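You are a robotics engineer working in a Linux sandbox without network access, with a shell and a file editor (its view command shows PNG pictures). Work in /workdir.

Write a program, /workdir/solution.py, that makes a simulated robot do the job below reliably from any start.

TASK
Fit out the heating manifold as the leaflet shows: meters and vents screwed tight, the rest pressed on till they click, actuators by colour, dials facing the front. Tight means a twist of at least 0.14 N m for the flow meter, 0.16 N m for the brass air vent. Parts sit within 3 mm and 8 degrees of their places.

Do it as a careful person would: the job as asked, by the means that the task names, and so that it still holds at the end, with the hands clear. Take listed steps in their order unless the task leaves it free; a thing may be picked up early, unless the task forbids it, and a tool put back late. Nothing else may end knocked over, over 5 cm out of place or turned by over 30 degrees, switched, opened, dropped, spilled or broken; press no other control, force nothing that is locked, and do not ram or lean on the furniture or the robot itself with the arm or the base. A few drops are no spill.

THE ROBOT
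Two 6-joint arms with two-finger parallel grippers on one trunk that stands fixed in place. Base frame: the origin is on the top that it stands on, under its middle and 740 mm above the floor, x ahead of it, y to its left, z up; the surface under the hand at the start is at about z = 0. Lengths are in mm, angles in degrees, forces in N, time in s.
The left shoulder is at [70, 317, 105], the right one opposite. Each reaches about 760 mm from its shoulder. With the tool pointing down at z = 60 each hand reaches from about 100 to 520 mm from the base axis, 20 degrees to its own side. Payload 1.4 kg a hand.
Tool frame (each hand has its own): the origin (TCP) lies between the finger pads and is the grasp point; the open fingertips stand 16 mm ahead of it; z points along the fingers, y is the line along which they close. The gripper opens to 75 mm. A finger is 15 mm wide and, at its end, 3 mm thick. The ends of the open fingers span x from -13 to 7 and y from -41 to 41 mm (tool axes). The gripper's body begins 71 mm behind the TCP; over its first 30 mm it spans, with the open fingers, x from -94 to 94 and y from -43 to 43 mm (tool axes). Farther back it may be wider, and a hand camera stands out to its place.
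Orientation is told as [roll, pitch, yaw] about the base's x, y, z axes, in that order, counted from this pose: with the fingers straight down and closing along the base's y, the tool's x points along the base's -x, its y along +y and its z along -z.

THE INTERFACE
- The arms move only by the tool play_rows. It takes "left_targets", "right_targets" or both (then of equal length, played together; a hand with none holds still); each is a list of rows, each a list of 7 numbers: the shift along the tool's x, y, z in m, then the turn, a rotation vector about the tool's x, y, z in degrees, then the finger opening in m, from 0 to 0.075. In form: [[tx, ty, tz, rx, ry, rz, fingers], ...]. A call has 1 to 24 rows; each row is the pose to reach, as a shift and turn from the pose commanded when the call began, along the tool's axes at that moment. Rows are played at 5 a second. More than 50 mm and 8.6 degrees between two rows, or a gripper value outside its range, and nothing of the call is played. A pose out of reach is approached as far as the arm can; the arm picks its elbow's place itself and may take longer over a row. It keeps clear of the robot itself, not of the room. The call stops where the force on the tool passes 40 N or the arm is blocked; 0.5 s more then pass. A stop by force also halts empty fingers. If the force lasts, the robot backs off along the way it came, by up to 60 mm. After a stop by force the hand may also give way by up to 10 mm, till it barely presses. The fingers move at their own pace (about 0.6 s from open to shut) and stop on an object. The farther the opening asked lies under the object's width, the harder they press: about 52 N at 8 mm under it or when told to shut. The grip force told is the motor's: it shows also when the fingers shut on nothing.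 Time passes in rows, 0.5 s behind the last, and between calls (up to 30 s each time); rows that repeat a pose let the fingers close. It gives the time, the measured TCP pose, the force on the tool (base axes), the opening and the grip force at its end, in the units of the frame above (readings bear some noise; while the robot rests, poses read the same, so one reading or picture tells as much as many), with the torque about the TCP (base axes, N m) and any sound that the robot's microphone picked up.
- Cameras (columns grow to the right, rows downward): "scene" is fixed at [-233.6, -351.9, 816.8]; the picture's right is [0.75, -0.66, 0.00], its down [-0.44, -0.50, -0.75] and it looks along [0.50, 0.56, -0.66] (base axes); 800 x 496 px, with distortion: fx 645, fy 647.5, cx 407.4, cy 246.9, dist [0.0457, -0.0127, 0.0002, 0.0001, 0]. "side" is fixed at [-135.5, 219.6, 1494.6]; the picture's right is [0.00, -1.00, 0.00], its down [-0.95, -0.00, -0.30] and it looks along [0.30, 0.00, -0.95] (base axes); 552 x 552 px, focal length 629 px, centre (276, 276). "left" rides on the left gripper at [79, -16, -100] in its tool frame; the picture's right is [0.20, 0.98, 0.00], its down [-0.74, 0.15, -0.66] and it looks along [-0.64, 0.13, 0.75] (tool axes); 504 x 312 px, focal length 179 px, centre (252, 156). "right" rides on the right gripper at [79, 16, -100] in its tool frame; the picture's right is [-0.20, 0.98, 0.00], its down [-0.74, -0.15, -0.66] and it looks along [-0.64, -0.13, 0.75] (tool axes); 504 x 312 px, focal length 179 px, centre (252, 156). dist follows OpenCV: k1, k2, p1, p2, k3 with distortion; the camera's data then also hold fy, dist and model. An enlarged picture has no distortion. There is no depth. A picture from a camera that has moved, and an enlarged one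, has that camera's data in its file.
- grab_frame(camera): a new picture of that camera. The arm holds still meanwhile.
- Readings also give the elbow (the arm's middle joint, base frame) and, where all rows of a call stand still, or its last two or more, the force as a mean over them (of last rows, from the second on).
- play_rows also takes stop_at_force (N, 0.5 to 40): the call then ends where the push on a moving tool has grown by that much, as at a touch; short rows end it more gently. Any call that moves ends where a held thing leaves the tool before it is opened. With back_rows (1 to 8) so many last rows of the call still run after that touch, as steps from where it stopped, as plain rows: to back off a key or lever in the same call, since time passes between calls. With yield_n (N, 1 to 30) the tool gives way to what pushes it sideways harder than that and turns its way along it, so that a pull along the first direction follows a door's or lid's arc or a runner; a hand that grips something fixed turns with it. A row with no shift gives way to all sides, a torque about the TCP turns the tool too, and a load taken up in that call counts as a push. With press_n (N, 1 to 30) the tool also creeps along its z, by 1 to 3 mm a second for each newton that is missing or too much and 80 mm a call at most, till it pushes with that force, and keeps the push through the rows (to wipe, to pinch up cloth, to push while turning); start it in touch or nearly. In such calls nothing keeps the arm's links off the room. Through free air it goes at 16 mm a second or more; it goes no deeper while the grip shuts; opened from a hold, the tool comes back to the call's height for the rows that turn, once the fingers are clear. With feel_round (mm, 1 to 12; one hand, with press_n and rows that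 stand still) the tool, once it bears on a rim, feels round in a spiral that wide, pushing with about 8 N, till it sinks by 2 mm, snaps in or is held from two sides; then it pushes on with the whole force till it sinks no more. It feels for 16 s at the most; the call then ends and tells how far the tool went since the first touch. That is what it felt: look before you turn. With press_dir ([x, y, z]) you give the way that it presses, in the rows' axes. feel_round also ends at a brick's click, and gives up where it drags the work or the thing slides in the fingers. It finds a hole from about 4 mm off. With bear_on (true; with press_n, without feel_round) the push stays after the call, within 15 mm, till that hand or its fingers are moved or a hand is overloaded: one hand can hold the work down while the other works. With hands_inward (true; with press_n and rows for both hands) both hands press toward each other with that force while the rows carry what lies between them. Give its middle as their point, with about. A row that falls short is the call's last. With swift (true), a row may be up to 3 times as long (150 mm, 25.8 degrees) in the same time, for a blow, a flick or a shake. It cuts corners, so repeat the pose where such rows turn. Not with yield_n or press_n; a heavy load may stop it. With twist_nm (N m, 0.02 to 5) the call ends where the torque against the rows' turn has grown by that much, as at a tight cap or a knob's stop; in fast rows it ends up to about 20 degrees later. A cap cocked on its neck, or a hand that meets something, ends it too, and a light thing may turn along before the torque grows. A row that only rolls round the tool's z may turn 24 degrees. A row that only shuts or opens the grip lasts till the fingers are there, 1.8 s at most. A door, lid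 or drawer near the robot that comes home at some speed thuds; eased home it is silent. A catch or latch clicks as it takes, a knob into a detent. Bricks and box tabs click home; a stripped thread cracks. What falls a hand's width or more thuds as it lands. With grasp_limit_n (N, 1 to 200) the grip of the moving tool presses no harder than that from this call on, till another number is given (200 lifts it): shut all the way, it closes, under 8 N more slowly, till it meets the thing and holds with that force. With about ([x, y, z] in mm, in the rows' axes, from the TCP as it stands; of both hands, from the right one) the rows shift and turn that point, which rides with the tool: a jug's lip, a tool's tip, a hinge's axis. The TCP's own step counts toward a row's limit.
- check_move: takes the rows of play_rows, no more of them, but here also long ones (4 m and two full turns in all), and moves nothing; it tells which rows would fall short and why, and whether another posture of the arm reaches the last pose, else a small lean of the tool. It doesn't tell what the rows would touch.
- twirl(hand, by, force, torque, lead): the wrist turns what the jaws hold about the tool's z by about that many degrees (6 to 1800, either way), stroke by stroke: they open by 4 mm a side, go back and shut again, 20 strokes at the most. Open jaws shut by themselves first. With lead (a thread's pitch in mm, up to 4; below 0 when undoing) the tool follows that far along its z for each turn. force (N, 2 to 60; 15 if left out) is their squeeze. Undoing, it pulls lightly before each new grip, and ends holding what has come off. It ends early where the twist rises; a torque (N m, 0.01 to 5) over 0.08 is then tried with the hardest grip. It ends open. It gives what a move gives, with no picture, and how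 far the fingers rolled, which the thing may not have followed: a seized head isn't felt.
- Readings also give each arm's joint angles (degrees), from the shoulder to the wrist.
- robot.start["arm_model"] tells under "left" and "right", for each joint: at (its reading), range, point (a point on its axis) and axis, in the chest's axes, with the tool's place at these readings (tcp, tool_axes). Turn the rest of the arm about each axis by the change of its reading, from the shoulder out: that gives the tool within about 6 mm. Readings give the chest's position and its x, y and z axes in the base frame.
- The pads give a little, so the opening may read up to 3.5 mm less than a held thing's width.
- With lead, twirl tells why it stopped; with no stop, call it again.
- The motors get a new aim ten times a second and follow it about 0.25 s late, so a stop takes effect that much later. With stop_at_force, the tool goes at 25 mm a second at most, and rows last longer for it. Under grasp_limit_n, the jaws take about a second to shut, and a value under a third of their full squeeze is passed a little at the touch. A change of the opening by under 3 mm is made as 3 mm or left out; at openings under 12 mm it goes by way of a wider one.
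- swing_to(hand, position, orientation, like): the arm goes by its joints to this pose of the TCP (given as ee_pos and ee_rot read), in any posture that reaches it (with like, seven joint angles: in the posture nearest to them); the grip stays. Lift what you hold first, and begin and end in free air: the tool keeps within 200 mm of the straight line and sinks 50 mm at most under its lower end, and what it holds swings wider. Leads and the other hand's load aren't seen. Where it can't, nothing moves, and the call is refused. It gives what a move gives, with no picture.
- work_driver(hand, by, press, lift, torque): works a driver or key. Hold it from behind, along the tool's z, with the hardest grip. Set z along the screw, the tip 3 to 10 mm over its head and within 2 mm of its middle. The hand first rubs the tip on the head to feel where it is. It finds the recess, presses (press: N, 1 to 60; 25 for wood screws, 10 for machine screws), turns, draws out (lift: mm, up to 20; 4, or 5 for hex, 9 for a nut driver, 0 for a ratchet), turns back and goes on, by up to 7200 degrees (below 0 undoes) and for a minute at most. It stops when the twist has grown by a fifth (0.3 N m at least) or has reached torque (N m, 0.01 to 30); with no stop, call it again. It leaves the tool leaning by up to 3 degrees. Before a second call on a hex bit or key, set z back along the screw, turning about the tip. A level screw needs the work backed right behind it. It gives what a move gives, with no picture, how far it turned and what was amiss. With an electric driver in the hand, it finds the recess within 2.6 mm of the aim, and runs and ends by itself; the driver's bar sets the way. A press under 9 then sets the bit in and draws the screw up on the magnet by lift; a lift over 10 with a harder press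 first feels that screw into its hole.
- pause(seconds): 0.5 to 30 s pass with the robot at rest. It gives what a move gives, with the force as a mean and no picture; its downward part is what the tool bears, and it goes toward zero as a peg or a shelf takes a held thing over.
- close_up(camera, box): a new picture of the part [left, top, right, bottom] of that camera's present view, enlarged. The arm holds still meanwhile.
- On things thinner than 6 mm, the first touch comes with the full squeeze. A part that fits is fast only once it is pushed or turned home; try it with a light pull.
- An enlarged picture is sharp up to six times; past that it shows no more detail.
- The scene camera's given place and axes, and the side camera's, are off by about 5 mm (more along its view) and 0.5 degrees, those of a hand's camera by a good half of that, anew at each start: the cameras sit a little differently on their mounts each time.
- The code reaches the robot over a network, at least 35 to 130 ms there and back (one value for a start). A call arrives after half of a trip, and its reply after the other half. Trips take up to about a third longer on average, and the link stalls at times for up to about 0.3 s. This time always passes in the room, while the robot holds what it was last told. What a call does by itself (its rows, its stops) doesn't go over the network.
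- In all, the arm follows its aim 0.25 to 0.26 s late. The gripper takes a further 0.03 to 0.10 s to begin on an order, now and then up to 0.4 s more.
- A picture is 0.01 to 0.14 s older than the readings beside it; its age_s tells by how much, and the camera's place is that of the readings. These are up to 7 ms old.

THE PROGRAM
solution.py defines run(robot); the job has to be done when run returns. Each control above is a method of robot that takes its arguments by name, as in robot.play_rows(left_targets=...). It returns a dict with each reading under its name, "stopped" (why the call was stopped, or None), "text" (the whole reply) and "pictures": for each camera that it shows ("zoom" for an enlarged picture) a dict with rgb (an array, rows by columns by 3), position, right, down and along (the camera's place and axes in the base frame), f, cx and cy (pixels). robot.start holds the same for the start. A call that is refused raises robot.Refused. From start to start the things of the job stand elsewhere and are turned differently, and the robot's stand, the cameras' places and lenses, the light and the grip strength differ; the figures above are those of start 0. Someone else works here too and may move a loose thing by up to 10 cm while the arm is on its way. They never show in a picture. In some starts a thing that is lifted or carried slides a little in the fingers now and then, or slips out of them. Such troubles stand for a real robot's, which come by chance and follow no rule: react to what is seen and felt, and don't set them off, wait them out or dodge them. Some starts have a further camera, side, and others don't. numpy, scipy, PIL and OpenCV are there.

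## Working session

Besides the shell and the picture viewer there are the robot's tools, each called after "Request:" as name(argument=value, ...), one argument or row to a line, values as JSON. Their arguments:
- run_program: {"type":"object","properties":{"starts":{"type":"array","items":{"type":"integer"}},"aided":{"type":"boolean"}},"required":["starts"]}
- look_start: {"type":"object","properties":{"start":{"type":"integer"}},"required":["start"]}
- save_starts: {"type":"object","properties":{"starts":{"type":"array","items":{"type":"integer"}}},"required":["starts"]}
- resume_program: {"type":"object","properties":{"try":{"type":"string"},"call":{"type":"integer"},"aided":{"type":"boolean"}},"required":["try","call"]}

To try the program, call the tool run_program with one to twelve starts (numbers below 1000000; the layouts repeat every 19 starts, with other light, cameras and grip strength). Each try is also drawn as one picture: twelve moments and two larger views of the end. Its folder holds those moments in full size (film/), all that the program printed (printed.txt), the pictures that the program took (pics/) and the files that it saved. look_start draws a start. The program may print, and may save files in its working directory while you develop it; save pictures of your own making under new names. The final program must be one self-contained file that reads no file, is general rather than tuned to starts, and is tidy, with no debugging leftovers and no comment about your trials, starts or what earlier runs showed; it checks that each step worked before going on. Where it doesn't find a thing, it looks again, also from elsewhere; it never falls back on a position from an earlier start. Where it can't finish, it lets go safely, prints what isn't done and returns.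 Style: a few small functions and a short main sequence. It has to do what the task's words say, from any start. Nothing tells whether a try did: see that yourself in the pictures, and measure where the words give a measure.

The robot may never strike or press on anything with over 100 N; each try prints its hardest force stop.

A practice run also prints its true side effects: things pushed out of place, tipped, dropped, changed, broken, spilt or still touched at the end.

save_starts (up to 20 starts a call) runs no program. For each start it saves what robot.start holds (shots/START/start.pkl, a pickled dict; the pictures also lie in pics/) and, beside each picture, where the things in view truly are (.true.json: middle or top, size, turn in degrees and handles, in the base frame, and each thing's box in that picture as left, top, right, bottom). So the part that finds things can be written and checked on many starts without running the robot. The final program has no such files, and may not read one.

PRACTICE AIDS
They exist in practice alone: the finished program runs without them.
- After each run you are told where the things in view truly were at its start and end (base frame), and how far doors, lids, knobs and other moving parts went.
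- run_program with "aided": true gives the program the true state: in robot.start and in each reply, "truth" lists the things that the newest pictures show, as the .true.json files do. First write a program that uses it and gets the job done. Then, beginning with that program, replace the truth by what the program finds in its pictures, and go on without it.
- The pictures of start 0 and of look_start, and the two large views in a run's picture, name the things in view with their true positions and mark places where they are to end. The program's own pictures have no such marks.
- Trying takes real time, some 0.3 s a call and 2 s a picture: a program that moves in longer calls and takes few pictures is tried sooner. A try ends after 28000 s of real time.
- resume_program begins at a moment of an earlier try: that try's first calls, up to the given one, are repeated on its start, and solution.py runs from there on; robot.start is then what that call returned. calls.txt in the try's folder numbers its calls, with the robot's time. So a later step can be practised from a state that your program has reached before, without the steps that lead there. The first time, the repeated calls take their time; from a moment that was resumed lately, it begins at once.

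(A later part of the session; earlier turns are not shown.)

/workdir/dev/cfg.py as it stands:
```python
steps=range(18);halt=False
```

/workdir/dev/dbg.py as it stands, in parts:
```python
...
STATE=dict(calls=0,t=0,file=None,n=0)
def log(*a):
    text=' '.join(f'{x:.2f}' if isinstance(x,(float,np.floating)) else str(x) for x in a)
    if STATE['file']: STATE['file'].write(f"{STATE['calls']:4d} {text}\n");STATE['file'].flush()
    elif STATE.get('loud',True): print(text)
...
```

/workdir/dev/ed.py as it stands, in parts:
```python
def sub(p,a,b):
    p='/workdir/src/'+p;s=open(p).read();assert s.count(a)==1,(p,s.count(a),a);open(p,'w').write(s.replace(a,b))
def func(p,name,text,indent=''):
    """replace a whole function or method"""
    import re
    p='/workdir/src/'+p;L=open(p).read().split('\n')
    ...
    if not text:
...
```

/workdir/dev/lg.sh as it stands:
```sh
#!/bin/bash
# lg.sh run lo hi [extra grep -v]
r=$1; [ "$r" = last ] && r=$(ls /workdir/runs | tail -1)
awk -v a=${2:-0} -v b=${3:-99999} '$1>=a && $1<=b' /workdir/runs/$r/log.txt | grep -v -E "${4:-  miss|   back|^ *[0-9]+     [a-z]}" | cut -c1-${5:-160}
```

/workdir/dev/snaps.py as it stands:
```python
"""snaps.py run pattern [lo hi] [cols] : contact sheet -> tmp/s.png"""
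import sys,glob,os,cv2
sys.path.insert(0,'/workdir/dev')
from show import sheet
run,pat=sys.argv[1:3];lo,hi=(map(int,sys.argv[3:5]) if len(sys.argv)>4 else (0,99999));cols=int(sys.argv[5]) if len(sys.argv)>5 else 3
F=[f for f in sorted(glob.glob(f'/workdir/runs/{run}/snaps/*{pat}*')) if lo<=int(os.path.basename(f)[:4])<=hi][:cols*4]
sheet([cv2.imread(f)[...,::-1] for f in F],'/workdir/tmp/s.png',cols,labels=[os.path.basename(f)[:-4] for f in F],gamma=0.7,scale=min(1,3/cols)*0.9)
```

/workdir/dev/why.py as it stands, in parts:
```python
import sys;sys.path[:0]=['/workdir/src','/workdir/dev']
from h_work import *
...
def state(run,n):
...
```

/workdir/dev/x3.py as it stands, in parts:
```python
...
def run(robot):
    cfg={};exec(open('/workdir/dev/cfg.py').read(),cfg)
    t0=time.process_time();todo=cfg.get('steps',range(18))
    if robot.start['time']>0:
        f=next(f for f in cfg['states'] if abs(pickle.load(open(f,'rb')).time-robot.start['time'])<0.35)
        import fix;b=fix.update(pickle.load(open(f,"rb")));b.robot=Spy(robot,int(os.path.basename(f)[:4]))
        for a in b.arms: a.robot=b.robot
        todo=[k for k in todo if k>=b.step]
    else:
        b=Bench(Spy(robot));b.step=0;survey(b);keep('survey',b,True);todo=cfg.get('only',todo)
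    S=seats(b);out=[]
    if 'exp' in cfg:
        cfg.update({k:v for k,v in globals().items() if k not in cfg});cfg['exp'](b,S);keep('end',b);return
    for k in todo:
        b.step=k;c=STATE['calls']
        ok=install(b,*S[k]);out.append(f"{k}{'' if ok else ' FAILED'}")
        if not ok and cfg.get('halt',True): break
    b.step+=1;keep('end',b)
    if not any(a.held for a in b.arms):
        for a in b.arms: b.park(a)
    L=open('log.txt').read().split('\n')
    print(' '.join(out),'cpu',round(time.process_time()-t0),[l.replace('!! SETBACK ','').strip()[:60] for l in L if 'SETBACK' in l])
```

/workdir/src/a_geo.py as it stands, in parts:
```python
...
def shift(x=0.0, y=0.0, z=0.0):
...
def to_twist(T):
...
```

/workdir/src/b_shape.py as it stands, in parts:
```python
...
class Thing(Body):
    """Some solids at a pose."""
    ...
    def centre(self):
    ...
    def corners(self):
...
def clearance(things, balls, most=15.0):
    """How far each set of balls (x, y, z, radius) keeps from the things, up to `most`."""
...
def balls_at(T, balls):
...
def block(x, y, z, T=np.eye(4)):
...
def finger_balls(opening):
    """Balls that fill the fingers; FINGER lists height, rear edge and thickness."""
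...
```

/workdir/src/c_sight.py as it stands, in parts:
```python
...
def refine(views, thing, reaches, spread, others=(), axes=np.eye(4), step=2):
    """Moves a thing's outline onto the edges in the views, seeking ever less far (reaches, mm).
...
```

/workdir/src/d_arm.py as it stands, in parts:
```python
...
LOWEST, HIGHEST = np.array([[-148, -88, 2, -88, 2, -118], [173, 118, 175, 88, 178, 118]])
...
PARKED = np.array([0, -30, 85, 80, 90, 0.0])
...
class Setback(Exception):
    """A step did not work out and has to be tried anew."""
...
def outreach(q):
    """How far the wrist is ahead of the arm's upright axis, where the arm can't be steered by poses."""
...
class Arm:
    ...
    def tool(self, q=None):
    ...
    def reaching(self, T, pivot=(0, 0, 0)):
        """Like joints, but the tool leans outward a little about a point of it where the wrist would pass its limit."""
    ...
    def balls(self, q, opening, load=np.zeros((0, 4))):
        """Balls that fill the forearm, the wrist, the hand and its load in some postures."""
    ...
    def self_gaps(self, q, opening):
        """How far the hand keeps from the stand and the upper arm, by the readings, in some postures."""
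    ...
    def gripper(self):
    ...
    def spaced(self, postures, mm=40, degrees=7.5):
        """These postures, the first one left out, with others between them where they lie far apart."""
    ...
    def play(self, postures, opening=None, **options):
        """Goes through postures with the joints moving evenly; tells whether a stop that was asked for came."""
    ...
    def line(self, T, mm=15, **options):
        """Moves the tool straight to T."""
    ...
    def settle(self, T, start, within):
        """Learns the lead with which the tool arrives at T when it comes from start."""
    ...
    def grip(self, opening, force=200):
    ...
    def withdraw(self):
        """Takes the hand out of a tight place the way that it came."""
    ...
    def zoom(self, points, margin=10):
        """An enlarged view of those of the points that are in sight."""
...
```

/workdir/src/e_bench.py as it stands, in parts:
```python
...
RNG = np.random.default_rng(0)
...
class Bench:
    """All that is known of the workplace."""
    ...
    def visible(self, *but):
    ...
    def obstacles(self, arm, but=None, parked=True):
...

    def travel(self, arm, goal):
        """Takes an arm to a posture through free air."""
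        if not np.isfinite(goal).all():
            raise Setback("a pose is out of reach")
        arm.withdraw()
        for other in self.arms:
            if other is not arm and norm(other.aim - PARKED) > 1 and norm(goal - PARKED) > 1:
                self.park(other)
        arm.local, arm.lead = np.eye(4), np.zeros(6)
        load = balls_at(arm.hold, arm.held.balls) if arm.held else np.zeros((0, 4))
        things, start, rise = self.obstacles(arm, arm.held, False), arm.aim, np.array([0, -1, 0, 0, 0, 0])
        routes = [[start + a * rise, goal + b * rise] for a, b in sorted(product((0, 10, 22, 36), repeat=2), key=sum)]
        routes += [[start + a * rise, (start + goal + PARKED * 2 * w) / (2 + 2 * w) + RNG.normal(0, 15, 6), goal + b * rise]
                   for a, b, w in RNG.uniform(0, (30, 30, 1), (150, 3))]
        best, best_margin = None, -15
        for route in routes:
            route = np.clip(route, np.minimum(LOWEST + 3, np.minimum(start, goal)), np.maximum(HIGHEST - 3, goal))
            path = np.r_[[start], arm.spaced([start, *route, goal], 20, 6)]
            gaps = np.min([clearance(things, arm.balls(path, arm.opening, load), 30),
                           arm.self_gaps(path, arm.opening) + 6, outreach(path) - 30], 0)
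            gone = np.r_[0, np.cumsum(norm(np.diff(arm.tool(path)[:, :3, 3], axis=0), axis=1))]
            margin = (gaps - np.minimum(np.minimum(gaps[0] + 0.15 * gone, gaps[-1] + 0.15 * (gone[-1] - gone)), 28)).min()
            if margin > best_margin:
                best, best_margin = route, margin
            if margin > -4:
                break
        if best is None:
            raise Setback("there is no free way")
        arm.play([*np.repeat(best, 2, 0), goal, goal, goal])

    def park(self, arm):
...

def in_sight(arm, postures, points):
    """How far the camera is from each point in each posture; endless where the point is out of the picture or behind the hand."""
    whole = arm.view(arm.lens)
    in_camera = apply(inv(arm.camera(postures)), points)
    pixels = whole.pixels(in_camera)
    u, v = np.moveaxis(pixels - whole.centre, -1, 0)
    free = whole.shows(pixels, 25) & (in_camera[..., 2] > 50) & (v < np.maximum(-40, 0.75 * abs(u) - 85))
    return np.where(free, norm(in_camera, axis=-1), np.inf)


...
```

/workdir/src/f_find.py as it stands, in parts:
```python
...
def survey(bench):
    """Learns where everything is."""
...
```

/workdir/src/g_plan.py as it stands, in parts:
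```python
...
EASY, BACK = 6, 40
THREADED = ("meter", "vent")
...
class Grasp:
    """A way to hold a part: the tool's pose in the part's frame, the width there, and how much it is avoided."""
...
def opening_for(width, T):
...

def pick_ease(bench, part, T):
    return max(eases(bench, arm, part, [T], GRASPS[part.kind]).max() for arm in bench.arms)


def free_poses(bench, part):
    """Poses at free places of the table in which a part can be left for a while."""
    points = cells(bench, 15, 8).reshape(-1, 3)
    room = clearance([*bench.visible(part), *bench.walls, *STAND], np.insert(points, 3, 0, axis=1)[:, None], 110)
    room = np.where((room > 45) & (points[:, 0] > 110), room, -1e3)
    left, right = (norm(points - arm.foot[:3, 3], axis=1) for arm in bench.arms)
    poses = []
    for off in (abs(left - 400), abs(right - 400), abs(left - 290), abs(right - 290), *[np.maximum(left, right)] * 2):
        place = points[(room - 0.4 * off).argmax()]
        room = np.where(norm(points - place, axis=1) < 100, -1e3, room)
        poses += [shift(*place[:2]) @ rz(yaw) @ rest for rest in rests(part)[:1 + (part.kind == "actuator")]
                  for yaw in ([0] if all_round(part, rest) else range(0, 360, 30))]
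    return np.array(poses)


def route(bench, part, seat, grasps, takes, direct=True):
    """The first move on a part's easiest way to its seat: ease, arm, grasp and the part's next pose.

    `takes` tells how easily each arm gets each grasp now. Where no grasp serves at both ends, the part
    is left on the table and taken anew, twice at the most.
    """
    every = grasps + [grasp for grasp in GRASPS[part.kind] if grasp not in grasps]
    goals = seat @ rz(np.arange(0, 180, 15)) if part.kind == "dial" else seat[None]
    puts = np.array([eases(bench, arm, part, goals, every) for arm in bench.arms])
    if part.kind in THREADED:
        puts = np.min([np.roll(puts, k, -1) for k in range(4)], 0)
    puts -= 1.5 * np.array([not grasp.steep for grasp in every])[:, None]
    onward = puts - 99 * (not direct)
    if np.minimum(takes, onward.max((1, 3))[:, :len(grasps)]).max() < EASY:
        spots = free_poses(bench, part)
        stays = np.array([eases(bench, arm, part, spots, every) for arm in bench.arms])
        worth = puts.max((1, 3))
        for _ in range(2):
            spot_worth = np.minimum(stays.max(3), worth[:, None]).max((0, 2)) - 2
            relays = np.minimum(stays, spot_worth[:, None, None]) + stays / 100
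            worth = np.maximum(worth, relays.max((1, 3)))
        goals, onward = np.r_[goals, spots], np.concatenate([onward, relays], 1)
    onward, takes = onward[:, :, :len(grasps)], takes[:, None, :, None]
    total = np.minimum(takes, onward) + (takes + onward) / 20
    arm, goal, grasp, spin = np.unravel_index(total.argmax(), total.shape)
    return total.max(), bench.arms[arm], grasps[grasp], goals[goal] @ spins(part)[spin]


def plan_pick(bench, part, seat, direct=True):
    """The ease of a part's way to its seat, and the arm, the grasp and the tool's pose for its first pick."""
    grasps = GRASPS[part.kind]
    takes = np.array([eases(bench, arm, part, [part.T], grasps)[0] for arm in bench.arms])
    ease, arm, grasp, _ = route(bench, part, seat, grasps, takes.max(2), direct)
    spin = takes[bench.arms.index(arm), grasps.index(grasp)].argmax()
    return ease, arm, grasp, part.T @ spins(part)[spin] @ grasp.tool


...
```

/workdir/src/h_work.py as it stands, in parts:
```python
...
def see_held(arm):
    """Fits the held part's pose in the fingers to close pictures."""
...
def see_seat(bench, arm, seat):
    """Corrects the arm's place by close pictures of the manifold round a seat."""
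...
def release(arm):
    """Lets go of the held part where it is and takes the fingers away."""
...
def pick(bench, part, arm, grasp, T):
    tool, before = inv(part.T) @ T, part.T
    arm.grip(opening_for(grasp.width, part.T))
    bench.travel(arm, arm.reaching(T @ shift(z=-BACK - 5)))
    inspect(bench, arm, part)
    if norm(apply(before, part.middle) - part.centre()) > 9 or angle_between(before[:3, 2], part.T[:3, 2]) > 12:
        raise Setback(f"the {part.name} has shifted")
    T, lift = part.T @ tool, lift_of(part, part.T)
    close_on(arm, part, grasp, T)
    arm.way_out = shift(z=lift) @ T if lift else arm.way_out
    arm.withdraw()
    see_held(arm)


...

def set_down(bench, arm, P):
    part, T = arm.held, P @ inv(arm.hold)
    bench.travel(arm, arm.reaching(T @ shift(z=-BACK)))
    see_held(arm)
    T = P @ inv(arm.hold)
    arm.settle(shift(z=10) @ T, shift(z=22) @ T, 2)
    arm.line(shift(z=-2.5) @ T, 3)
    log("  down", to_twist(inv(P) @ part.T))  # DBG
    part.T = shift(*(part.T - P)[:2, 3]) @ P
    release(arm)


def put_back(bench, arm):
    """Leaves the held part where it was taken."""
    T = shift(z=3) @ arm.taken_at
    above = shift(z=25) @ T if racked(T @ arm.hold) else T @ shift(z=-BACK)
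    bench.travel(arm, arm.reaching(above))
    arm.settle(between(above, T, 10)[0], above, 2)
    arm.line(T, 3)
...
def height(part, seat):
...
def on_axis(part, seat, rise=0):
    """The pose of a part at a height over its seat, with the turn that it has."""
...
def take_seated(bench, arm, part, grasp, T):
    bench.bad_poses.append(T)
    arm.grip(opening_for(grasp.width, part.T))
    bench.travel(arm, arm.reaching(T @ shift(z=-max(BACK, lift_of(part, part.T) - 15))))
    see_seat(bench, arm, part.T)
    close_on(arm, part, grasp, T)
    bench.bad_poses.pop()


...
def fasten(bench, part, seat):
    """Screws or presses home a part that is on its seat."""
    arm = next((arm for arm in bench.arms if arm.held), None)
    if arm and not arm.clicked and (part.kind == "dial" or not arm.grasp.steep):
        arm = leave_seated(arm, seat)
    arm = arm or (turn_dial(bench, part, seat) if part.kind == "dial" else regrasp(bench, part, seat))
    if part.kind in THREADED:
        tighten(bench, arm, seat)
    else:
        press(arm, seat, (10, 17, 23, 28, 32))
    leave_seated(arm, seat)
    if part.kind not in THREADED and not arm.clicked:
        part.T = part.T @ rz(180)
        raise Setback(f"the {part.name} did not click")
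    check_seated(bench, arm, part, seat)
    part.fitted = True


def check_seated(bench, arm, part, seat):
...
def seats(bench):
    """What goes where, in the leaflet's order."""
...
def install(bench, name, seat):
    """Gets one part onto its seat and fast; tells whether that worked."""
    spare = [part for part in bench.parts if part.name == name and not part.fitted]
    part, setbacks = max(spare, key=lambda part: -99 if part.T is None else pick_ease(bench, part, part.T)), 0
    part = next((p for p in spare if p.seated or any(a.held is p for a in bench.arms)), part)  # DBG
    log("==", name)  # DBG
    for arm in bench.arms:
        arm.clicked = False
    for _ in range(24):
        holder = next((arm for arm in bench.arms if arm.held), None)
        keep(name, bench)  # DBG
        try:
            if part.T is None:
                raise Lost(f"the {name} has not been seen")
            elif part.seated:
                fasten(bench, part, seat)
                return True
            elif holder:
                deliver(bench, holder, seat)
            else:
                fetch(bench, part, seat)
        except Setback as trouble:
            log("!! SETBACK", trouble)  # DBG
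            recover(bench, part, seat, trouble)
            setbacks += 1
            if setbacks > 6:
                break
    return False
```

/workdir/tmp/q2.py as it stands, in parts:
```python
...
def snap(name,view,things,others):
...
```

View /workdir/tmp/s.png

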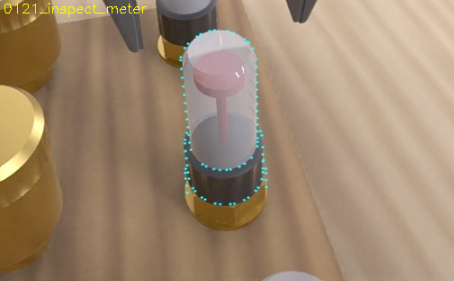

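```bash
cd /workdir; dev/lg.sh 043_start20 0 130 | grep found; dev/lg.sh 043_start20 2400 2820 | cut -c1-130 | head -70; python dev/snaps.py 043_start20 inspect_dial 2400 2900 4
```

```text
 117   found yellow actuator [382. 807.  21.] 557.86
 117   found orange actuator [448. 663.  26.] 512.43
 117   found blue handle [ 86. 618.   9.] 436.95
 117   found red handle [538. 406.   9.] 410.40
 117   found purple actuator [446. 559.  21.] 358.57
 117   found collar [184. 763.  16.] 301.62
 117   found collar [291. 690.  16.] 294.90
 117   found green actuator [321. 519.  26.] 282.81
 117   found collar [127. 425.  16.] 275.11
 117   found collar [227. 484.  16.] 242.64
 117   found dial [ 391. -116.    7.] 214.57
 117   found dial [367. 779.  35.] 77.74
2401   inspect dial 0.84 0.69 [-0.5  0.4 -1.9] [-0.  -0.1  1.1]
2406    at [-1.2 -0.1 -0.5  0.1 -0.1 -0. ]
2407   grip 38.30 for 40 53.00
2410   held 0.69 [ 0.6 -0.1  1.5  0.5 -0.7  0.5] of 0.69 0.66 0.66 0.00
2410  deliver 7.11 [162.9 114.7   7.3]
2413   held 0.64 [-0.1 -0.   0.2 -0.2 -0.8  0.3] of 0.64 0.64 0.64 0.00
2418   down [-2.8 -0.1  1.2  0.1  0.3  0. ]
2420  pick dial [163.   78.    7.2] -102.49 left 15
2420  drag 8.07
2425   inspect dial 0.69 0.73 [ 2.4 -1.1 -2.3] [ 0.  -0.   0.4]
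2433   dragged [23.3  1.6 -0.3] for [35.  0.  0.] z -2.24 [-3.8, -2.1, 2.5]
2437   inspect dial 0.71 0.72 [-7.8 -0.5  0.1] [ 0.  -0.   3.4]
2437  pick dial [180.9  78.    5.1] 3.95 right 58
2437  drag 5.62
2442   inspect dial 0.53 0.59 [-2.   2.   0.2] [ 0.1 -0.  -0.3]
2448   dragged [28.4 -0.3  0.1] for [35.  0.  0.] z -2.13 [-2.2, -2.5, 2.2]
2452   inspect dial 0.61 0.54 [-1.  -0.5  0.5] [0.1 0.  0.4]
2452  pick dial [206.4  79.3   5.7] -3.98 right 48
2452  drag 6.23
2457   inspect dial 0.71 0.75 [ 0.5  0.4 -1.2] [ 0.  -0.   0.9]
2463   dragged [-22.3   7.    0.4] for [-35.   0.   0.] z -1.12 [3.4, 1.2, 5.6]
2467   inspect dial 0.73 0.74 [ 2.9 -1.4  0.1] [-0.  -0.  -0.7]
2467  pick dial [187.5  85.4   4.6] 3.44 right 58
2467  drag 5.12
2471   inspect dial 0.72 0.74 [-0.4  0.1 -0.3] [ 0. -0. -0.]
2479   dragged [-17.1  -7.4   0.2] for [-26.8 -22.5   0. ] z -1.28 [2.6, 2.2, 4.2]
2483   inspect dial 0.77 0.72 [ 2.8  1.6 -0. ] [ 0.  -0.  -0.1]
2483  pick dial [172.8  79.6   4.4] 3.12 right 58
2483  drag 4.79
2488   inspect dial 0.61 0.56 [-2.4  1.2  0.7] [ 0.1  0.  -0.8]
2494   dragged [-20.6  -3.5  -0.3] for [-32.9 -12.    0. ] z -2.34 [2.4, 0.2, 3.5]
2498   inspect dial 0.66 0.62 [8.4 0.1 0.9] [ 0.1  0.  -0.9]
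2498  pick dial [158.2  77.4   6. ] 0.63 right 58
2498  drag 6.43
2502   inspect dial 0.62 0.61 [ 0.1 -0.2 -0.8] [ 0.1 -0.  -0.1]
2508   dragged [26.4 -1.4  0.2] for [35.  0.  0.] z -2.20 [-2.3, -3.0, 4.1]
2512   inspect dial 0.64 0.56 [-4.2  0.1  0.4] [ 0.1 -0.   3.9]
2512  pick dial [180.4  75.9   5.7] -102.49 left 15
2512  drag 6.04
2516   inspect dial 0.62 0.57 [-1.9  1.3 -0. ] [ 0.1 -0.   0.4]
2522   dragged [-23.1   3.6   0.1] for [-35.   0.   0.] z -2.44 [2.2, 0.9, 2.6]
2526   inspect dial 0.68 0.64 [13.7 -2.9  0.3] [ 0.1  0.  -1.8]
2526  pick dial [169.1  77.9   6. ] -1.59 right 53
2526  drag 6.26
2531   inspect dial 0.74 0.72 [ 0.7 -0.2 -0.9] [0.  0.  1.7]
2537   dragged [24.2  2.   0.1] for [35.  0.  0.] z -2.22 [-2.3, -1.5, 1.8]
2541   inspect dial 0.66 0.74 [-9.  -2.2  0.1] [-0.  -0.   5.9]
2541  pick dial [184.9  77.5   5.2] 3.78 right 58
2541  drag 5.45
2546   inspect dial 0.56 0.58 [-1.6  2.4  0.3] [ 0.1  0.  -1.4]
2552   dragged [-19.8  -3.5  -0. ] for [-32.9 -12.    0. ] z -2.45 [1.6, 1.1, 3.1]
2556   inspect dial 0.59 0.63 [ 9.6 -0.2  0.4] [ 0.1  0.  -1.5]
2556  pick dial [173.2  76.2   5.9] 0.10 right 53
2556  drag 6.04
2560   inspect dial 0.64 0.61 [-0.3  0.2 -0.9] [ 0.  -0.   0.3]
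2568   dragged [27.2 -0.5 -0.1] for [35.  0.  0.] z -2.03 [-2.0, -2.9, 4.4]
2572   inspect dial 0.62 0.56 [-3.3  0.6  0.6] [0.  0.  0.8]
2572  pick dial [196.8  76.4   5.5] -102.49 left 15
2572  drag 5.70
2577   inspect dial 0.75 0.74 [ 0.2  0.4 -0.5] [ 0.  -0.   1.3]
2583   dragged [-23.5   6.6   0.3] for [-35.   0.   0.] z -1.92 [2.9, 0.9, 6.4]
2587   inspect dial 0.75 0.73 [ 3.4 -0.9  0.3] [-0. -0. -1.]
2587  pick dial [176.9  82.5   5.3] 3.80 right 58
2587  drag 5.47
2592   inspect dial 0.59 0.58 [-2.5  1.5 -0.1] [ 0.   0.  -1.3]
2598   dragged [-21.2  -3.9  -0.2] for [-32.9 -12.    0. ] z -2.32 [2.7, 2.5, 4.4]
2602   inspect dial 0.60 0.62 [ 5.8 -0.3  1. ] [ 0.1  0.  -0.5]
2602  pick dial [159.   79.8   6.2] -0.84 right 53
2602  drag 6.36
2607   inspect dial 0.74 0.74 [-0.5 -0.5 -1.2] [ 0.  -0.   1.8]
```

View /workdir/tmp/s.png

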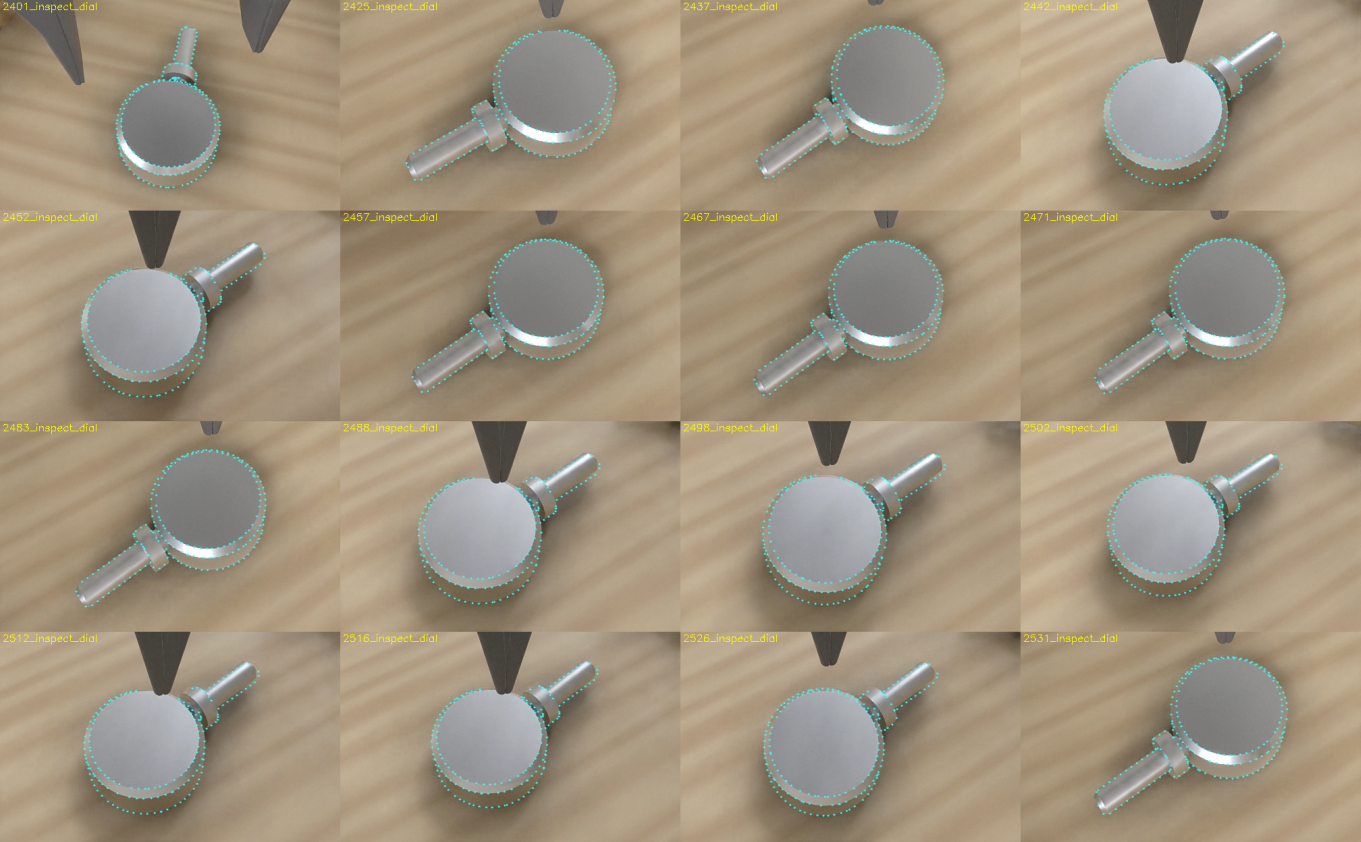

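```bash
cd /workdir; cp -r src old/src_ctx_$(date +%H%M); cat > tmp/e1.py <<'E'
import sys;sys.path[:0]=['/workdir/dev']
from ed import *
func('e_bench.py','travel','''
    def travel(self, arm, goal):
        """Takes an arm to a posture through free air."""
        if not np.isfinite(goal).all():
            raise Setback("a pose is out of reach")
        arm.withdraw()
        for other in self.arms:
            if other is not arm and norm(other.aim - PARKED) > 1 and norm(goal - PARKED) > 1:
                self.park(other)
        arm.local, arm.lead = np.eye(4), np.zeros(6)
        things, start, rise = self.obstacles(arm, arm.held, False), arm.aim, np.array([0, -1, 0, 0, 0, 0])
        routes = [[start + a * rise, (start + goal + (a + b) * rise) / 2, goal + b * rise]
                  for a, b in sorted(product((0, 10, 22, 36), repeat=2), key=sum)]
        best = (-np.inf,)
        for k in range(300):
            route = routes[k] if k < len(routes) else best[2] + RNG.normal(0, 12, (3, 6)) * (RNG.random((3, 1)) < 0.5)
            route = np.clip(route, np.minimum(LOWEST + 3, np.minimum(start, goal)), np.maximum(HIGHEST - 3, goal))
            best = max(best, (*route_margins(arm, things, [start, *route, goal]), route), key=lambda b: b[0])
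            if best[0] > -4:
                break
        log("   route", k, *best[:2]) if k > 15 else 0  # DBG
        if best[1] < -3:
            raise Setback("there is no free way")
        arm.play([*np.repeat(best[2], (2, 1, 2), 0), goal, goal, goal])
''','    ')
sub('e_bench.py','''def in_sight(arm''','''def route_margins(arm, things, route):
    """How much more room a route has than it should have, and than it must have; its ends may be tight."""
    path = np.r_[[route[0]], arm.spaced(route, 20, 6)]
    load = balls_at(arm.hold, arm.held.balls) if arm.held else np.zeros((0, 4))
    gaps = np.min([clearance(things, arm.balls(path, arm.opening, load), 30),
                   arm.self_gaps(path, arm.opening) + 6, outreach(path) - 30], 0)
    gone = np.r_[0, np.cumsum(norm(np.diff(arm.tool(path)[:, :3, 3], axis=0), axis=1))]
    from_ends = np.array([gone, gone[-1] - gone])
    should, must = (gaps - np.minimum((np.minimum(gaps[[0, -1]], least)[:, None] + 0.15 * from_ends).min(0), most)
                    for least, most in ((30, 28), (3, 10)))
    return should.min() + np.minimum(should, 0).mean(), must.min()


def in_sight(arm''')
# planning
sub('g_plan.py','def route(bench, part, seat, grasps, takes, direct=True):','def route(bench, part, seat, grasps, takes):')
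sub('g_plan.py','    onward = puts - 99 * (not direct)\n','    onward = puts\n')
sub('g_plan.py','def plan_pick(bench, part, seat, direct=True):','def plan_pick(bench, part, seat):')
sub('g_plan.py','takes.max(2), direct)','takes.max(2))')
sub('g_plan.py','def pick_ease(','''def roomy_opening(bench, arm, part, grasp, T):
    """The opening that leaves the fingers as much room round a part as they have beside them."""
    q, things = arm.reaching(T @ shift(z=np.array([0, -12, -24]))), bench.obstacles(arm, part)
    openings = np.minimum(opening_for(grasp.width, part.T) + np.array([0, 4, 8, 12]), 75)
    rooms = [min((opening - grasp.width) / 2, clearance(things, balls_at(arm.tool(q), finger_balls(opening))).min() + 1)
             for opening in openings]
    return openings[np.argmax(rooms)]


def pick_ease(''')
sub('h_work.py','''    tool, before = inv(part.T) @ T, part.T
    arm.grip(opening_for(grasp.width, part.T))''','''    tool, before = inv(part.T) @ T, part.T
    arm.grip(roomy_opening(bench, arm, part, grasp, T))''')
sub('h_work.py','''    bench.bad_poses.append(T)
    arm.grip(opening_for(grasp.width, part.T))''','''    bench.bad_poses.append(T)
    arm.grip(roomy_opening(bench, arm, part, grasp, T))''')
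func('h_work.py','set_down','''
def set_down(bench, arm, P):
    part, T = arm.held, P @ inv(arm.hold)
    bench.bad_poses.append(T)
    bench.travel(arm, arm.reaching(T @ shift(z=-BACK)))
    see_held(arm)
    T = P @ inv(arm.hold)
    arm.way_out = T @ shift(z=-BACK)
    arm.settle(shift(z=10) @ T, shift(z=22) @ T, 2)
    arm.line(shift(z=-2.5) @ T, 3)
    log("  down", to_twist(inv(P) @ part.T))  # DBG
    if height(part, P) > 9:
        bench.walls.append(block((-25, 25), (-25, 25), (0, 25), shift(*part.centre()[:2])))
        raise Setback(f"something lies under the {part.name}")
    bench.bad_poses.pop()
    part.T = shift(*(part.T - P)[:2, 3]) @ P
    release(arm)
''')
func('h_work.py','check_seated','''
def stands_high(bench, arm, part, seat):
    """Whether a close picture shows a part well above its seat."""
    see_seat(bench, arm, seat)
    part.T = on_axis(part, seat)
    view, others = arm.zoom(part.corners()), [*bench.visible(part), arm.gripper()]
    T, support = refine([view], part, [4, 3, 2, 1, 0.7], [0.7, 0.7, 4, 1, 1, 6], others)
    log("  check", part.name, support, to_twist(inv(seat) @ T))  # DBG
    snap("check " + part.name, view, [Thing(part.solids, T)], others)  # DBG
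    return support > 0.55 and T[2, 3] - seat[2, 3] > 3.5
''')
sub('h_work.py','''    check_seated(bench, arm, part, seat)
    part.fitted = True''','''    if part.kind in THREADED and stands_high(bench, arm, part, seat):
        raise Setback(f"the {part.name} is not screwed down")
    stands_high(bench, arm, part, seat) if part.kind == "dial" else 0  # DBG
    part.T, part.fitted = on_axis(part, seat), True''')
sub('h_work.py','''    for _ in range(24):
        holder''','''    for _ in range(30):
        holder''')
sub('h_work.py','if setbacks > 6:','if setbacks > 8:')
open('/workdir/src/h_work.py','a').write('''

def clear_hands(bench):
    """Leaves the hands empty and out of the way."""
    for arm in bench.arms:
        with suppress(Setback):
            if arm.held:
                put_back(bench, arm)
    for arm in bench.arms:
        with suppress(Setback):
            bench.park(arm)


def run(robot):
    bench = Bench(robot)
    try:
        survey(bench)
    except Setback as trouble:
        print(f"Nothing is fitted: {trouble}.")
        return
    todo = seats(bench)
    while todo and install(bench, *todo[0]):
        del todo[0]
    clear_hands(bench)
    print(f"Not fitted: {', '.join(name for name, _ in todo)}." if todo else "All parts are fitted.")
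''')
E
python tmp/e1.py
cat > dev/build.py <<'E'
"""src/*.py -> one file"""
import glob,re,sys
out=[]
for f in sorted(glob.glob('/workdir/src/?_*.py')):
    L=[l for l in open(f).read().split('\n') if not l.endswith('# DBG') and not re.match(r'from [a-h]_\w+ import \*',l)]
    out.append('\n'.join(L).strip('\n'))
open(sys.argv[1] if len(sys.argv)>1 else '/workdir/solution.py','w').write('\n\n\n'.join(out)+'\n')
E
python dev/build.py tmp/final.py; python -m pyflakes tmp/final.py 2>&1 | head; wc tmp/final.py
python - <<'E'
s=open('/workdir/dev/x3.py').read()
s=s.replace("""    if not any(a.held for a in b.arms):
        for a in b.arms: b.park(a)
""","""    clear_hands(b)
""")
s=s.replace("""[l.replace('!! SETBACK ','').strip()[:60] for l in L if 'SETBACK' in l])""","""[l.replace('!! SETBACK ','').strip()[:50] for l in L if 'SETBACK' in l][:14])""")
s=s.replace("print(' '.join(out),","print('steps',len(out),[o for o in out if 'F' in o],'calls',STATE['calls'],")
open('/workdir/dev/x3.py','w').write(s)
E
echo 'steps=range(18);halt=True' > dev/cfg.py
cat > tmp/w2.py <<'E'
import sys;sys.path[:0]=['/workdir/dev']
from why import *
import time
b=state('043_start20',2045)
a=next(a for a in b.arms if a.held);p=a.held
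S=dict(seats(b))['green actuator']
takes=np.array([[20 if o is a else -99] for o in b.arms])
e,_,_,P=route(b,p,S,[Grasp(inv(a.hold),a.grasp.width)],takes)
a.play=lambda q:print(np.array(q).round())
t=time.time();b.travel(a,a.reaching(P@inv(a.hold)@shift(z=-BACK)));print(time.time()-t)
print(roomy_opening(b,a,p,a.grasp,P@inv(a.hold)))
E
python tmp/w2.py
```

```text
python3.13: No module named pyflakes
 1738 10520 82560 tmp/final.py
2045_yellow_actuator.pkl
   route 52 -3.84 5.68
[[-79.  10.  87.  13.  78.  37.]
 [-79.  10.  87.  13.  78.  37.]
 [ 23. -21.  86.  57.  66. -26.]
 [ 97. -47. 103.  66.  95. -78.]
 [ 97. -47. 103.  66.  95. -78.]
 [ 58. -17. 133.  53.  98. -65.]
 [ 58. -17. 133.  53.  98. -65.]
 [ 58. -17. 133.  53.  98. -65.]]
0.6444070339202881
68
```

```bash
cd /workdir; cat > tmp/e2.py <<'E'
import sys;sys.path[:0]=['/workdir/dev']
from ed import *
sub('h_work.py','''        bench.walls.append(block((-25, 25), (-25, 25), (0, 25), shift(*part.centre()[:2])))
''','')
sub('g_plan.py','''    room = np.where((room > 45) & (points[:, 0] > 110), room, -1e3)
''','''    room = np.where((room > 45) & (points[:, 0] > 110), room, -1e3)
    for bad in bench.bad_poses:
        room[norm(points - bad[:3, 3], axis=1) < 70] -= 60
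''')
E
python tmp/e2.py; rm -rf runs/0[0-3]*/pics
```

```text
(no output)
```

Request:
run_program(
  starts=[19,21,22,24],
)

```text
start 19: the program ran to its end; ended at 2628 s after 1464 calls; force stops 0; side effects: none; picture: runs/044_start19/film.png
truly, at the start (base frame, mm): flow meter middle [274.0, -5.0, 53.0], turned -79.0 degrees; flow meter middle [287.0, -70.0, 53.0], turned -79.0 degrees; flow meter middle [299.0, -134.0, 53.0], turned -79.0 degrees; flow meter middle [336.0, 7.0, 53.0], turned -79.0 degrees; red locking collar middle [272.0, 581.0, 11.0], turned 39.0 degrees; red locking collar middle [69.0, 483.0, 11.0], turned -146.0 degrees; red locking collar middle [278.0, 741.0, 11.0], turned 90.0 degrees; red locking collar middle [521.0, 413.0, 11.0], turned 2.0 degrees; brass air vent middle [349.0, -57.0, 52.0], turned -79.0 degrees; brass air vent middle [362.0, -122.0, 52.0], turned -79.0 degrees; green actuator middle [354.0, 503.0, 26.0], turned -101.0 degrees; yellow actuator middle [382.0, 718.0, 21.0], turned 117.0 degrees; purple actuator middle [436.0, 539.0, 26.0], turned -75.0 degrees; orange actuator middle [365.0, 592.0, 26.0], turned -108.0 degrees; red valve handle middle [143.0, 505.0, 9.0], turned -176.0 degrees; blue valve handle middle [621.0, 540.0, 9.0], turned 140.0 degrees
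truly, at the end (base frame, mm): flow meter middle [285.0, 260.0, 121.0], turned -30.0 degrees; flow meter middle [285.0, 210.0, 121.0], turned -14.0 degrees; flow meter middle [285.0, 310.0, 121.0], turned 48.0 degrees; flow meter middle [285.0, 160.0, 121.0], turned -41.0 degrees; red locking collar middle [285.0, 260.0, 95.0], turned -111.0 degrees; red locking collar middle [285.0, 310.0, 95.0], turned -160.0 degrees; red locking collar middle [285.0, 160.0, 95.0], turned -44.0 degrees; red locking collar middle [285.0, 210.0, 95.0], turned -29.0 degrees; brass air vent middle [285.0, 94.0, 120.0], turned -26.0 degrees; brass air vent middle [375.0, 94.0, 160.0], turned -83.0 degrees; green actuator middle [375.0, 310.0, 156.0], turned -161.0 degrees; yellow actuator middle [375.0, 260.0, 156.0], turned -116.0 degrees; purple actuator middle [375.0, 210.0, 156.0], turned 121.0 degrees; orange actuator middle [375.0, 160.0, 156.0], turned 147.0 degrees; red valve handle middle [285.0, 432.0, 104.0], turned 89.0 degrees; blue valve handle middle [375.0, 432.0, 144.0], turned 90.0 degrees
steps 18 [] calls 1464 cpu 76 ['889 the green actuator is not where it was']

start 21: the program ran to its end; ended at 3540 s after 1825 calls; force stops 0; side effects: none; picture: runs/044_start21/film.png
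truly, at the start (base frame, mm): flow meter middle [267.0, -2.0, 53.0], turned -87.0 degrees; flow meter middle [270.0, -68.0, 53.0], turned -87.0 degrees; flow meter middle [273.0, -134.0, 53.0], turned -87.0 degrees; flow meter middle [331.0, 1.0, 53.0], turned -87.0 degrees; red locking collar middle [112.0, 721.0, 11.0], turned 6.0 degrees; red locking collar middle [460.0, 513.0, 11.0], turned 157.0 degrees; red locking collar middle [540.0, 390.0, 11.0], turned -53.0 degrees; red locking collar middle [169.0, 267.0, 11.0], turned 124.0 degrees; brass air vent middle [334.0, -65.0, 52.0], turned -87.0 degrees; brass air vent middle [337.0, -131.0, 52.0], turned -87.0 degrees; green actuator middle [338.0, 468.0, 26.0], turned -96.0 degrees; yellow actuator middle [400.0, 788.0, 21.0], turned 91.0 degrees; purple actuator middle [442.0, 584.0, 26.0], turned -65.0 degrees; orange actuator middle [287.0, 580.0, 21.0], turned 52.0 degrees; red valve handle middle [524.0, 642.0, 9.0], turned 151.0 degrees; blue valve handle middle [450.0, 387.0, 9.0], turned -95.0 degrees
truly, at the end (base frame, mm): flow meter middle [285.0, 210.0, 121.0], turned 3.0 degrees; flow meter middle [285.0, 260.0, 121.0], turned -4.0 degrees; flow meter middle [285.0, 310.0, 121.0], turned 18.0 degrees; flow meter middle [285.0, 160.0, 121.0], turned -27.0 degrees; red locking collar middle [285.0, 310.0, 95.0], turned 109.0 degrees; red locking collar middle [285.0, 260.0, 95.0], turned -37.0 degrees; red locking collar middle [285.0, 210.0, 95.0], turned -52.0 degrees; red locking collar middle [285.0, 160.0, 95.0], turned 26.0 degrees; brass air vent middle [375.0, 94.0, 160.0], turned -26.0 degrees; brass air vent middle [285.0, 94.0, 120.0], turned -24.0 degrees; green actuator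 middle [375.0, 310.0, 156.0], turned -51.0 degrees; yellow actuator middle [375.0, 260.0, 156.0], turned 117.0 degrees; purple actuator middle [375.0, 210.0, 156.0], turned -143.0 degrees; orange actuator middle [375.0, 160.0, 156.0], turned 117.0 degrees; red valve handle middle [285.0, 432.0, 104.0], turned 89.0 degrees; blue valve handle middle [375.0, 432.0, 144.0], turned 89.0 degrees
steps 18 [] calls 1825 cpu 125 ['621 the collar is not where it was', '732 the collar is not where it was', '768 the collar is not where it was', '805 the collar is not where it was', '841 the collar is not where it was', '880 the collar is not where it was', '922 the collar is not where it was']

start 22: the program ran to its end; ended at 3064 s after 1786 calls; force stops 0; side effects: none; picture: runs/044_start22/film.png
truly, at the start (base frame, mm): flow meter middle [265.0, -436.0, 53.0], turned -100.0 degrees; flow meter middle [254.0, -501.0, 53.0], turned -100.0 degrees; flow meter middle [243.0, -566.0, 53.0], turned -100.0 degrees; flow meter middle [328.0, -446.0, 53.0], turned -100.0 degrees; red locking collar middle [190.0, 170.0, 11.0], turned -164.0 degrees; red locking collar middle [430.0, 252.0, 11.0], turned -125.0 degrees; red locking collar middle [251.0, 337.0, 11.0], turned 164.0 degrees; red locking collar middle [181.0, -12.0, 11.0], turned 35.0 degrees; brass air vent middle [317.0, -512.0, 52.0], turned -100.0 degrees; brass air vent middle [306.0, -577.0, 52.0], turned -100.0 degrees; green actuator middle [271.0, 113.0, 26.0], turned -61.0 degrees; yellow actuator middle [323.0, 283.0, 21.0], turned -17.0 degrees; purple actuator middle [478.0, 60.0, 26.0], turned -101.0 degrees; orange actuator middle [508.0, 201.0, 26.0], turned -52.0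 degrees; red valve handle middle [156.0, 352.0, 9.0], turned 105.0 degrees; blue valve handle middle [545.0, -119.0, 9.0], turned 20.0 degrees
truly, at the end (base frame, mm): flow meter middle [285.0, -90.0, 121.0], turned -54.0 degrees; flow meter middle [285.0, -190.0, 121.0], turned -88.0 degrees; flow meter middle [285.0, -240.0, 121.0], turned -87.0 degrees; flow meter middle [285.0, -140.0, 121.0], turned -100.0 degrees; red locking collar middle [285.0, -140.0, 95.0], turned -169.0 degrees; red locking collar middle [285.0, -90.0, 95.0], turned -170.0 degrees; red locking collar middle [285.0, -190.0, 95.0], turned -73.0 degrees; red locking collar middle [285.0, -240.0, 95.0], turned -130.0 degrees; brass air vent middle [285.0, -306.0, 120.0], turned -96.0 degrees; brass air vent middle [375.0, -306.0, 160.0], turned -72.0 degrees; green actuator middle [375.0, -90.0, 156.0], turned -105.0 degrees; yellow actuator middle [375.0, -140.0, 156.0], turned 85.0 degrees; purple actuator middle [375.0, -190.0, 156.0], turned -101.0 degrees; orange actuator middle [375.0, -240.0, 156.0], turned -5.0 degrees; red valve handle middle [164.0, 350.0, 9.0], turned 97.0 degrees; blue valve handle middle [375.0, 32.0, 144.0], turned 89.0 degrees
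steps 16 ['15 FAILED'] calls 1786 cpu 163 ['472 the collar is not where it was', '1107 the manifold is not seen well', '1113 the manifold is not seen well']

start 24: the program ran to its end; ended at 3338 s after 1710 calls; force stops 0; side effects: none; picture: runs/044_start24/film.png
truly, at the start (base frame, mm): flow meter middle [254.0, -88.0, 53.0], turned -65.0 degrees; flow meter middle [282.0, -147.0, 53.0], turned -65.0 degrees; flow meter middle [310.0, -207.0, 53.0], turned -65.0 degrees; flow meter middle [312.0, -60.0, 53.0], turned -65.0 degrees; red locking collar middle [436.0, 484.0, 11.0], turned 159.0 degrees; red locking collar middle [219.0, 259.0, 11.0], turned 87.0 degrees; red locking collar middle [148.0, 467.0, 11.0], turned -108.0 degrees; red locking collar middle [476.0, 690.0, 11.0], turned 46.0 degrees; brass air vent middle [340.0, -120.0, 52.0], turned -65.0 degrees; brass air vent middle [368.0, -180.0, 52.0], turned -65.0 degrees; green actuator middle [328.0, 525.0, 26.0], turned -60.0 degrees; yellow actuator middle [291.0, 643.0, 26.0], turned -83.0 degrees; purple actuator middle [592.0, 446.0, 21.0], turned 61.0 degrees; orange actuator middle [378.0, 642.0, 26.0], turned -97.0 degrees; red valve handle middle [132.0, 641.0, 9.0], turned -160.0 degrees; blue valve handle middle [497.0, 552.0, 9.0], turned 116.0 degrees
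truly, at the end (base frame, mm): flow meter middle [285.0, 310.0, 121.0], turned 34.0 degrees; flow meter middle [285.0, 260.0, 121.0], turned 35.0 degrees; flow meter middle [285.0, 210.0, 121.0], turned 63.0 degrees; flow meter middle [285.0, 160.0, 121.0], turned -25.0 degrees; red locking collar middle [285.0, 260.0, 95.0], turned 174.0 degrees; red locking collar middle [285.0, 210.0, 95.0], turned -172.0 degrees; red locking collar middle [285.0, 310.0, 95.0], turned -21.0 degrees; red locking collar middle [285.0, 160.0, 95.0], turned 123.0 degrees; brass air vent middle [285.0, 94.0, 120.0], turned -6.0 degrees; brass air vent middle [375.0, 94.0, 160.0], turned 50.0 degrees; green actuator middle [375.0, 310.0, 156.0], turned 29.0 degrees; yellow actuator middle [375.0, 260.0, 156.0], turned 98.0 degrees; purple actuator middle [375.0, 210.0, 156.0], turned 111.0 degrees; orange actuator middle [375.0, 160.0, 156.0], turned 158.0 degrees; red valve handle middle [285.0, 432.0, 104.0], turned 89.0 degrees; blue valve handle middle [375.0, 432.0, 144.0], turned 89.0 degrees
steps 18 [] calls 1710 cpu 96 ['478 the collar is not where it was', '811 the vent is not where it was', '912 the vent has not been seen']
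```

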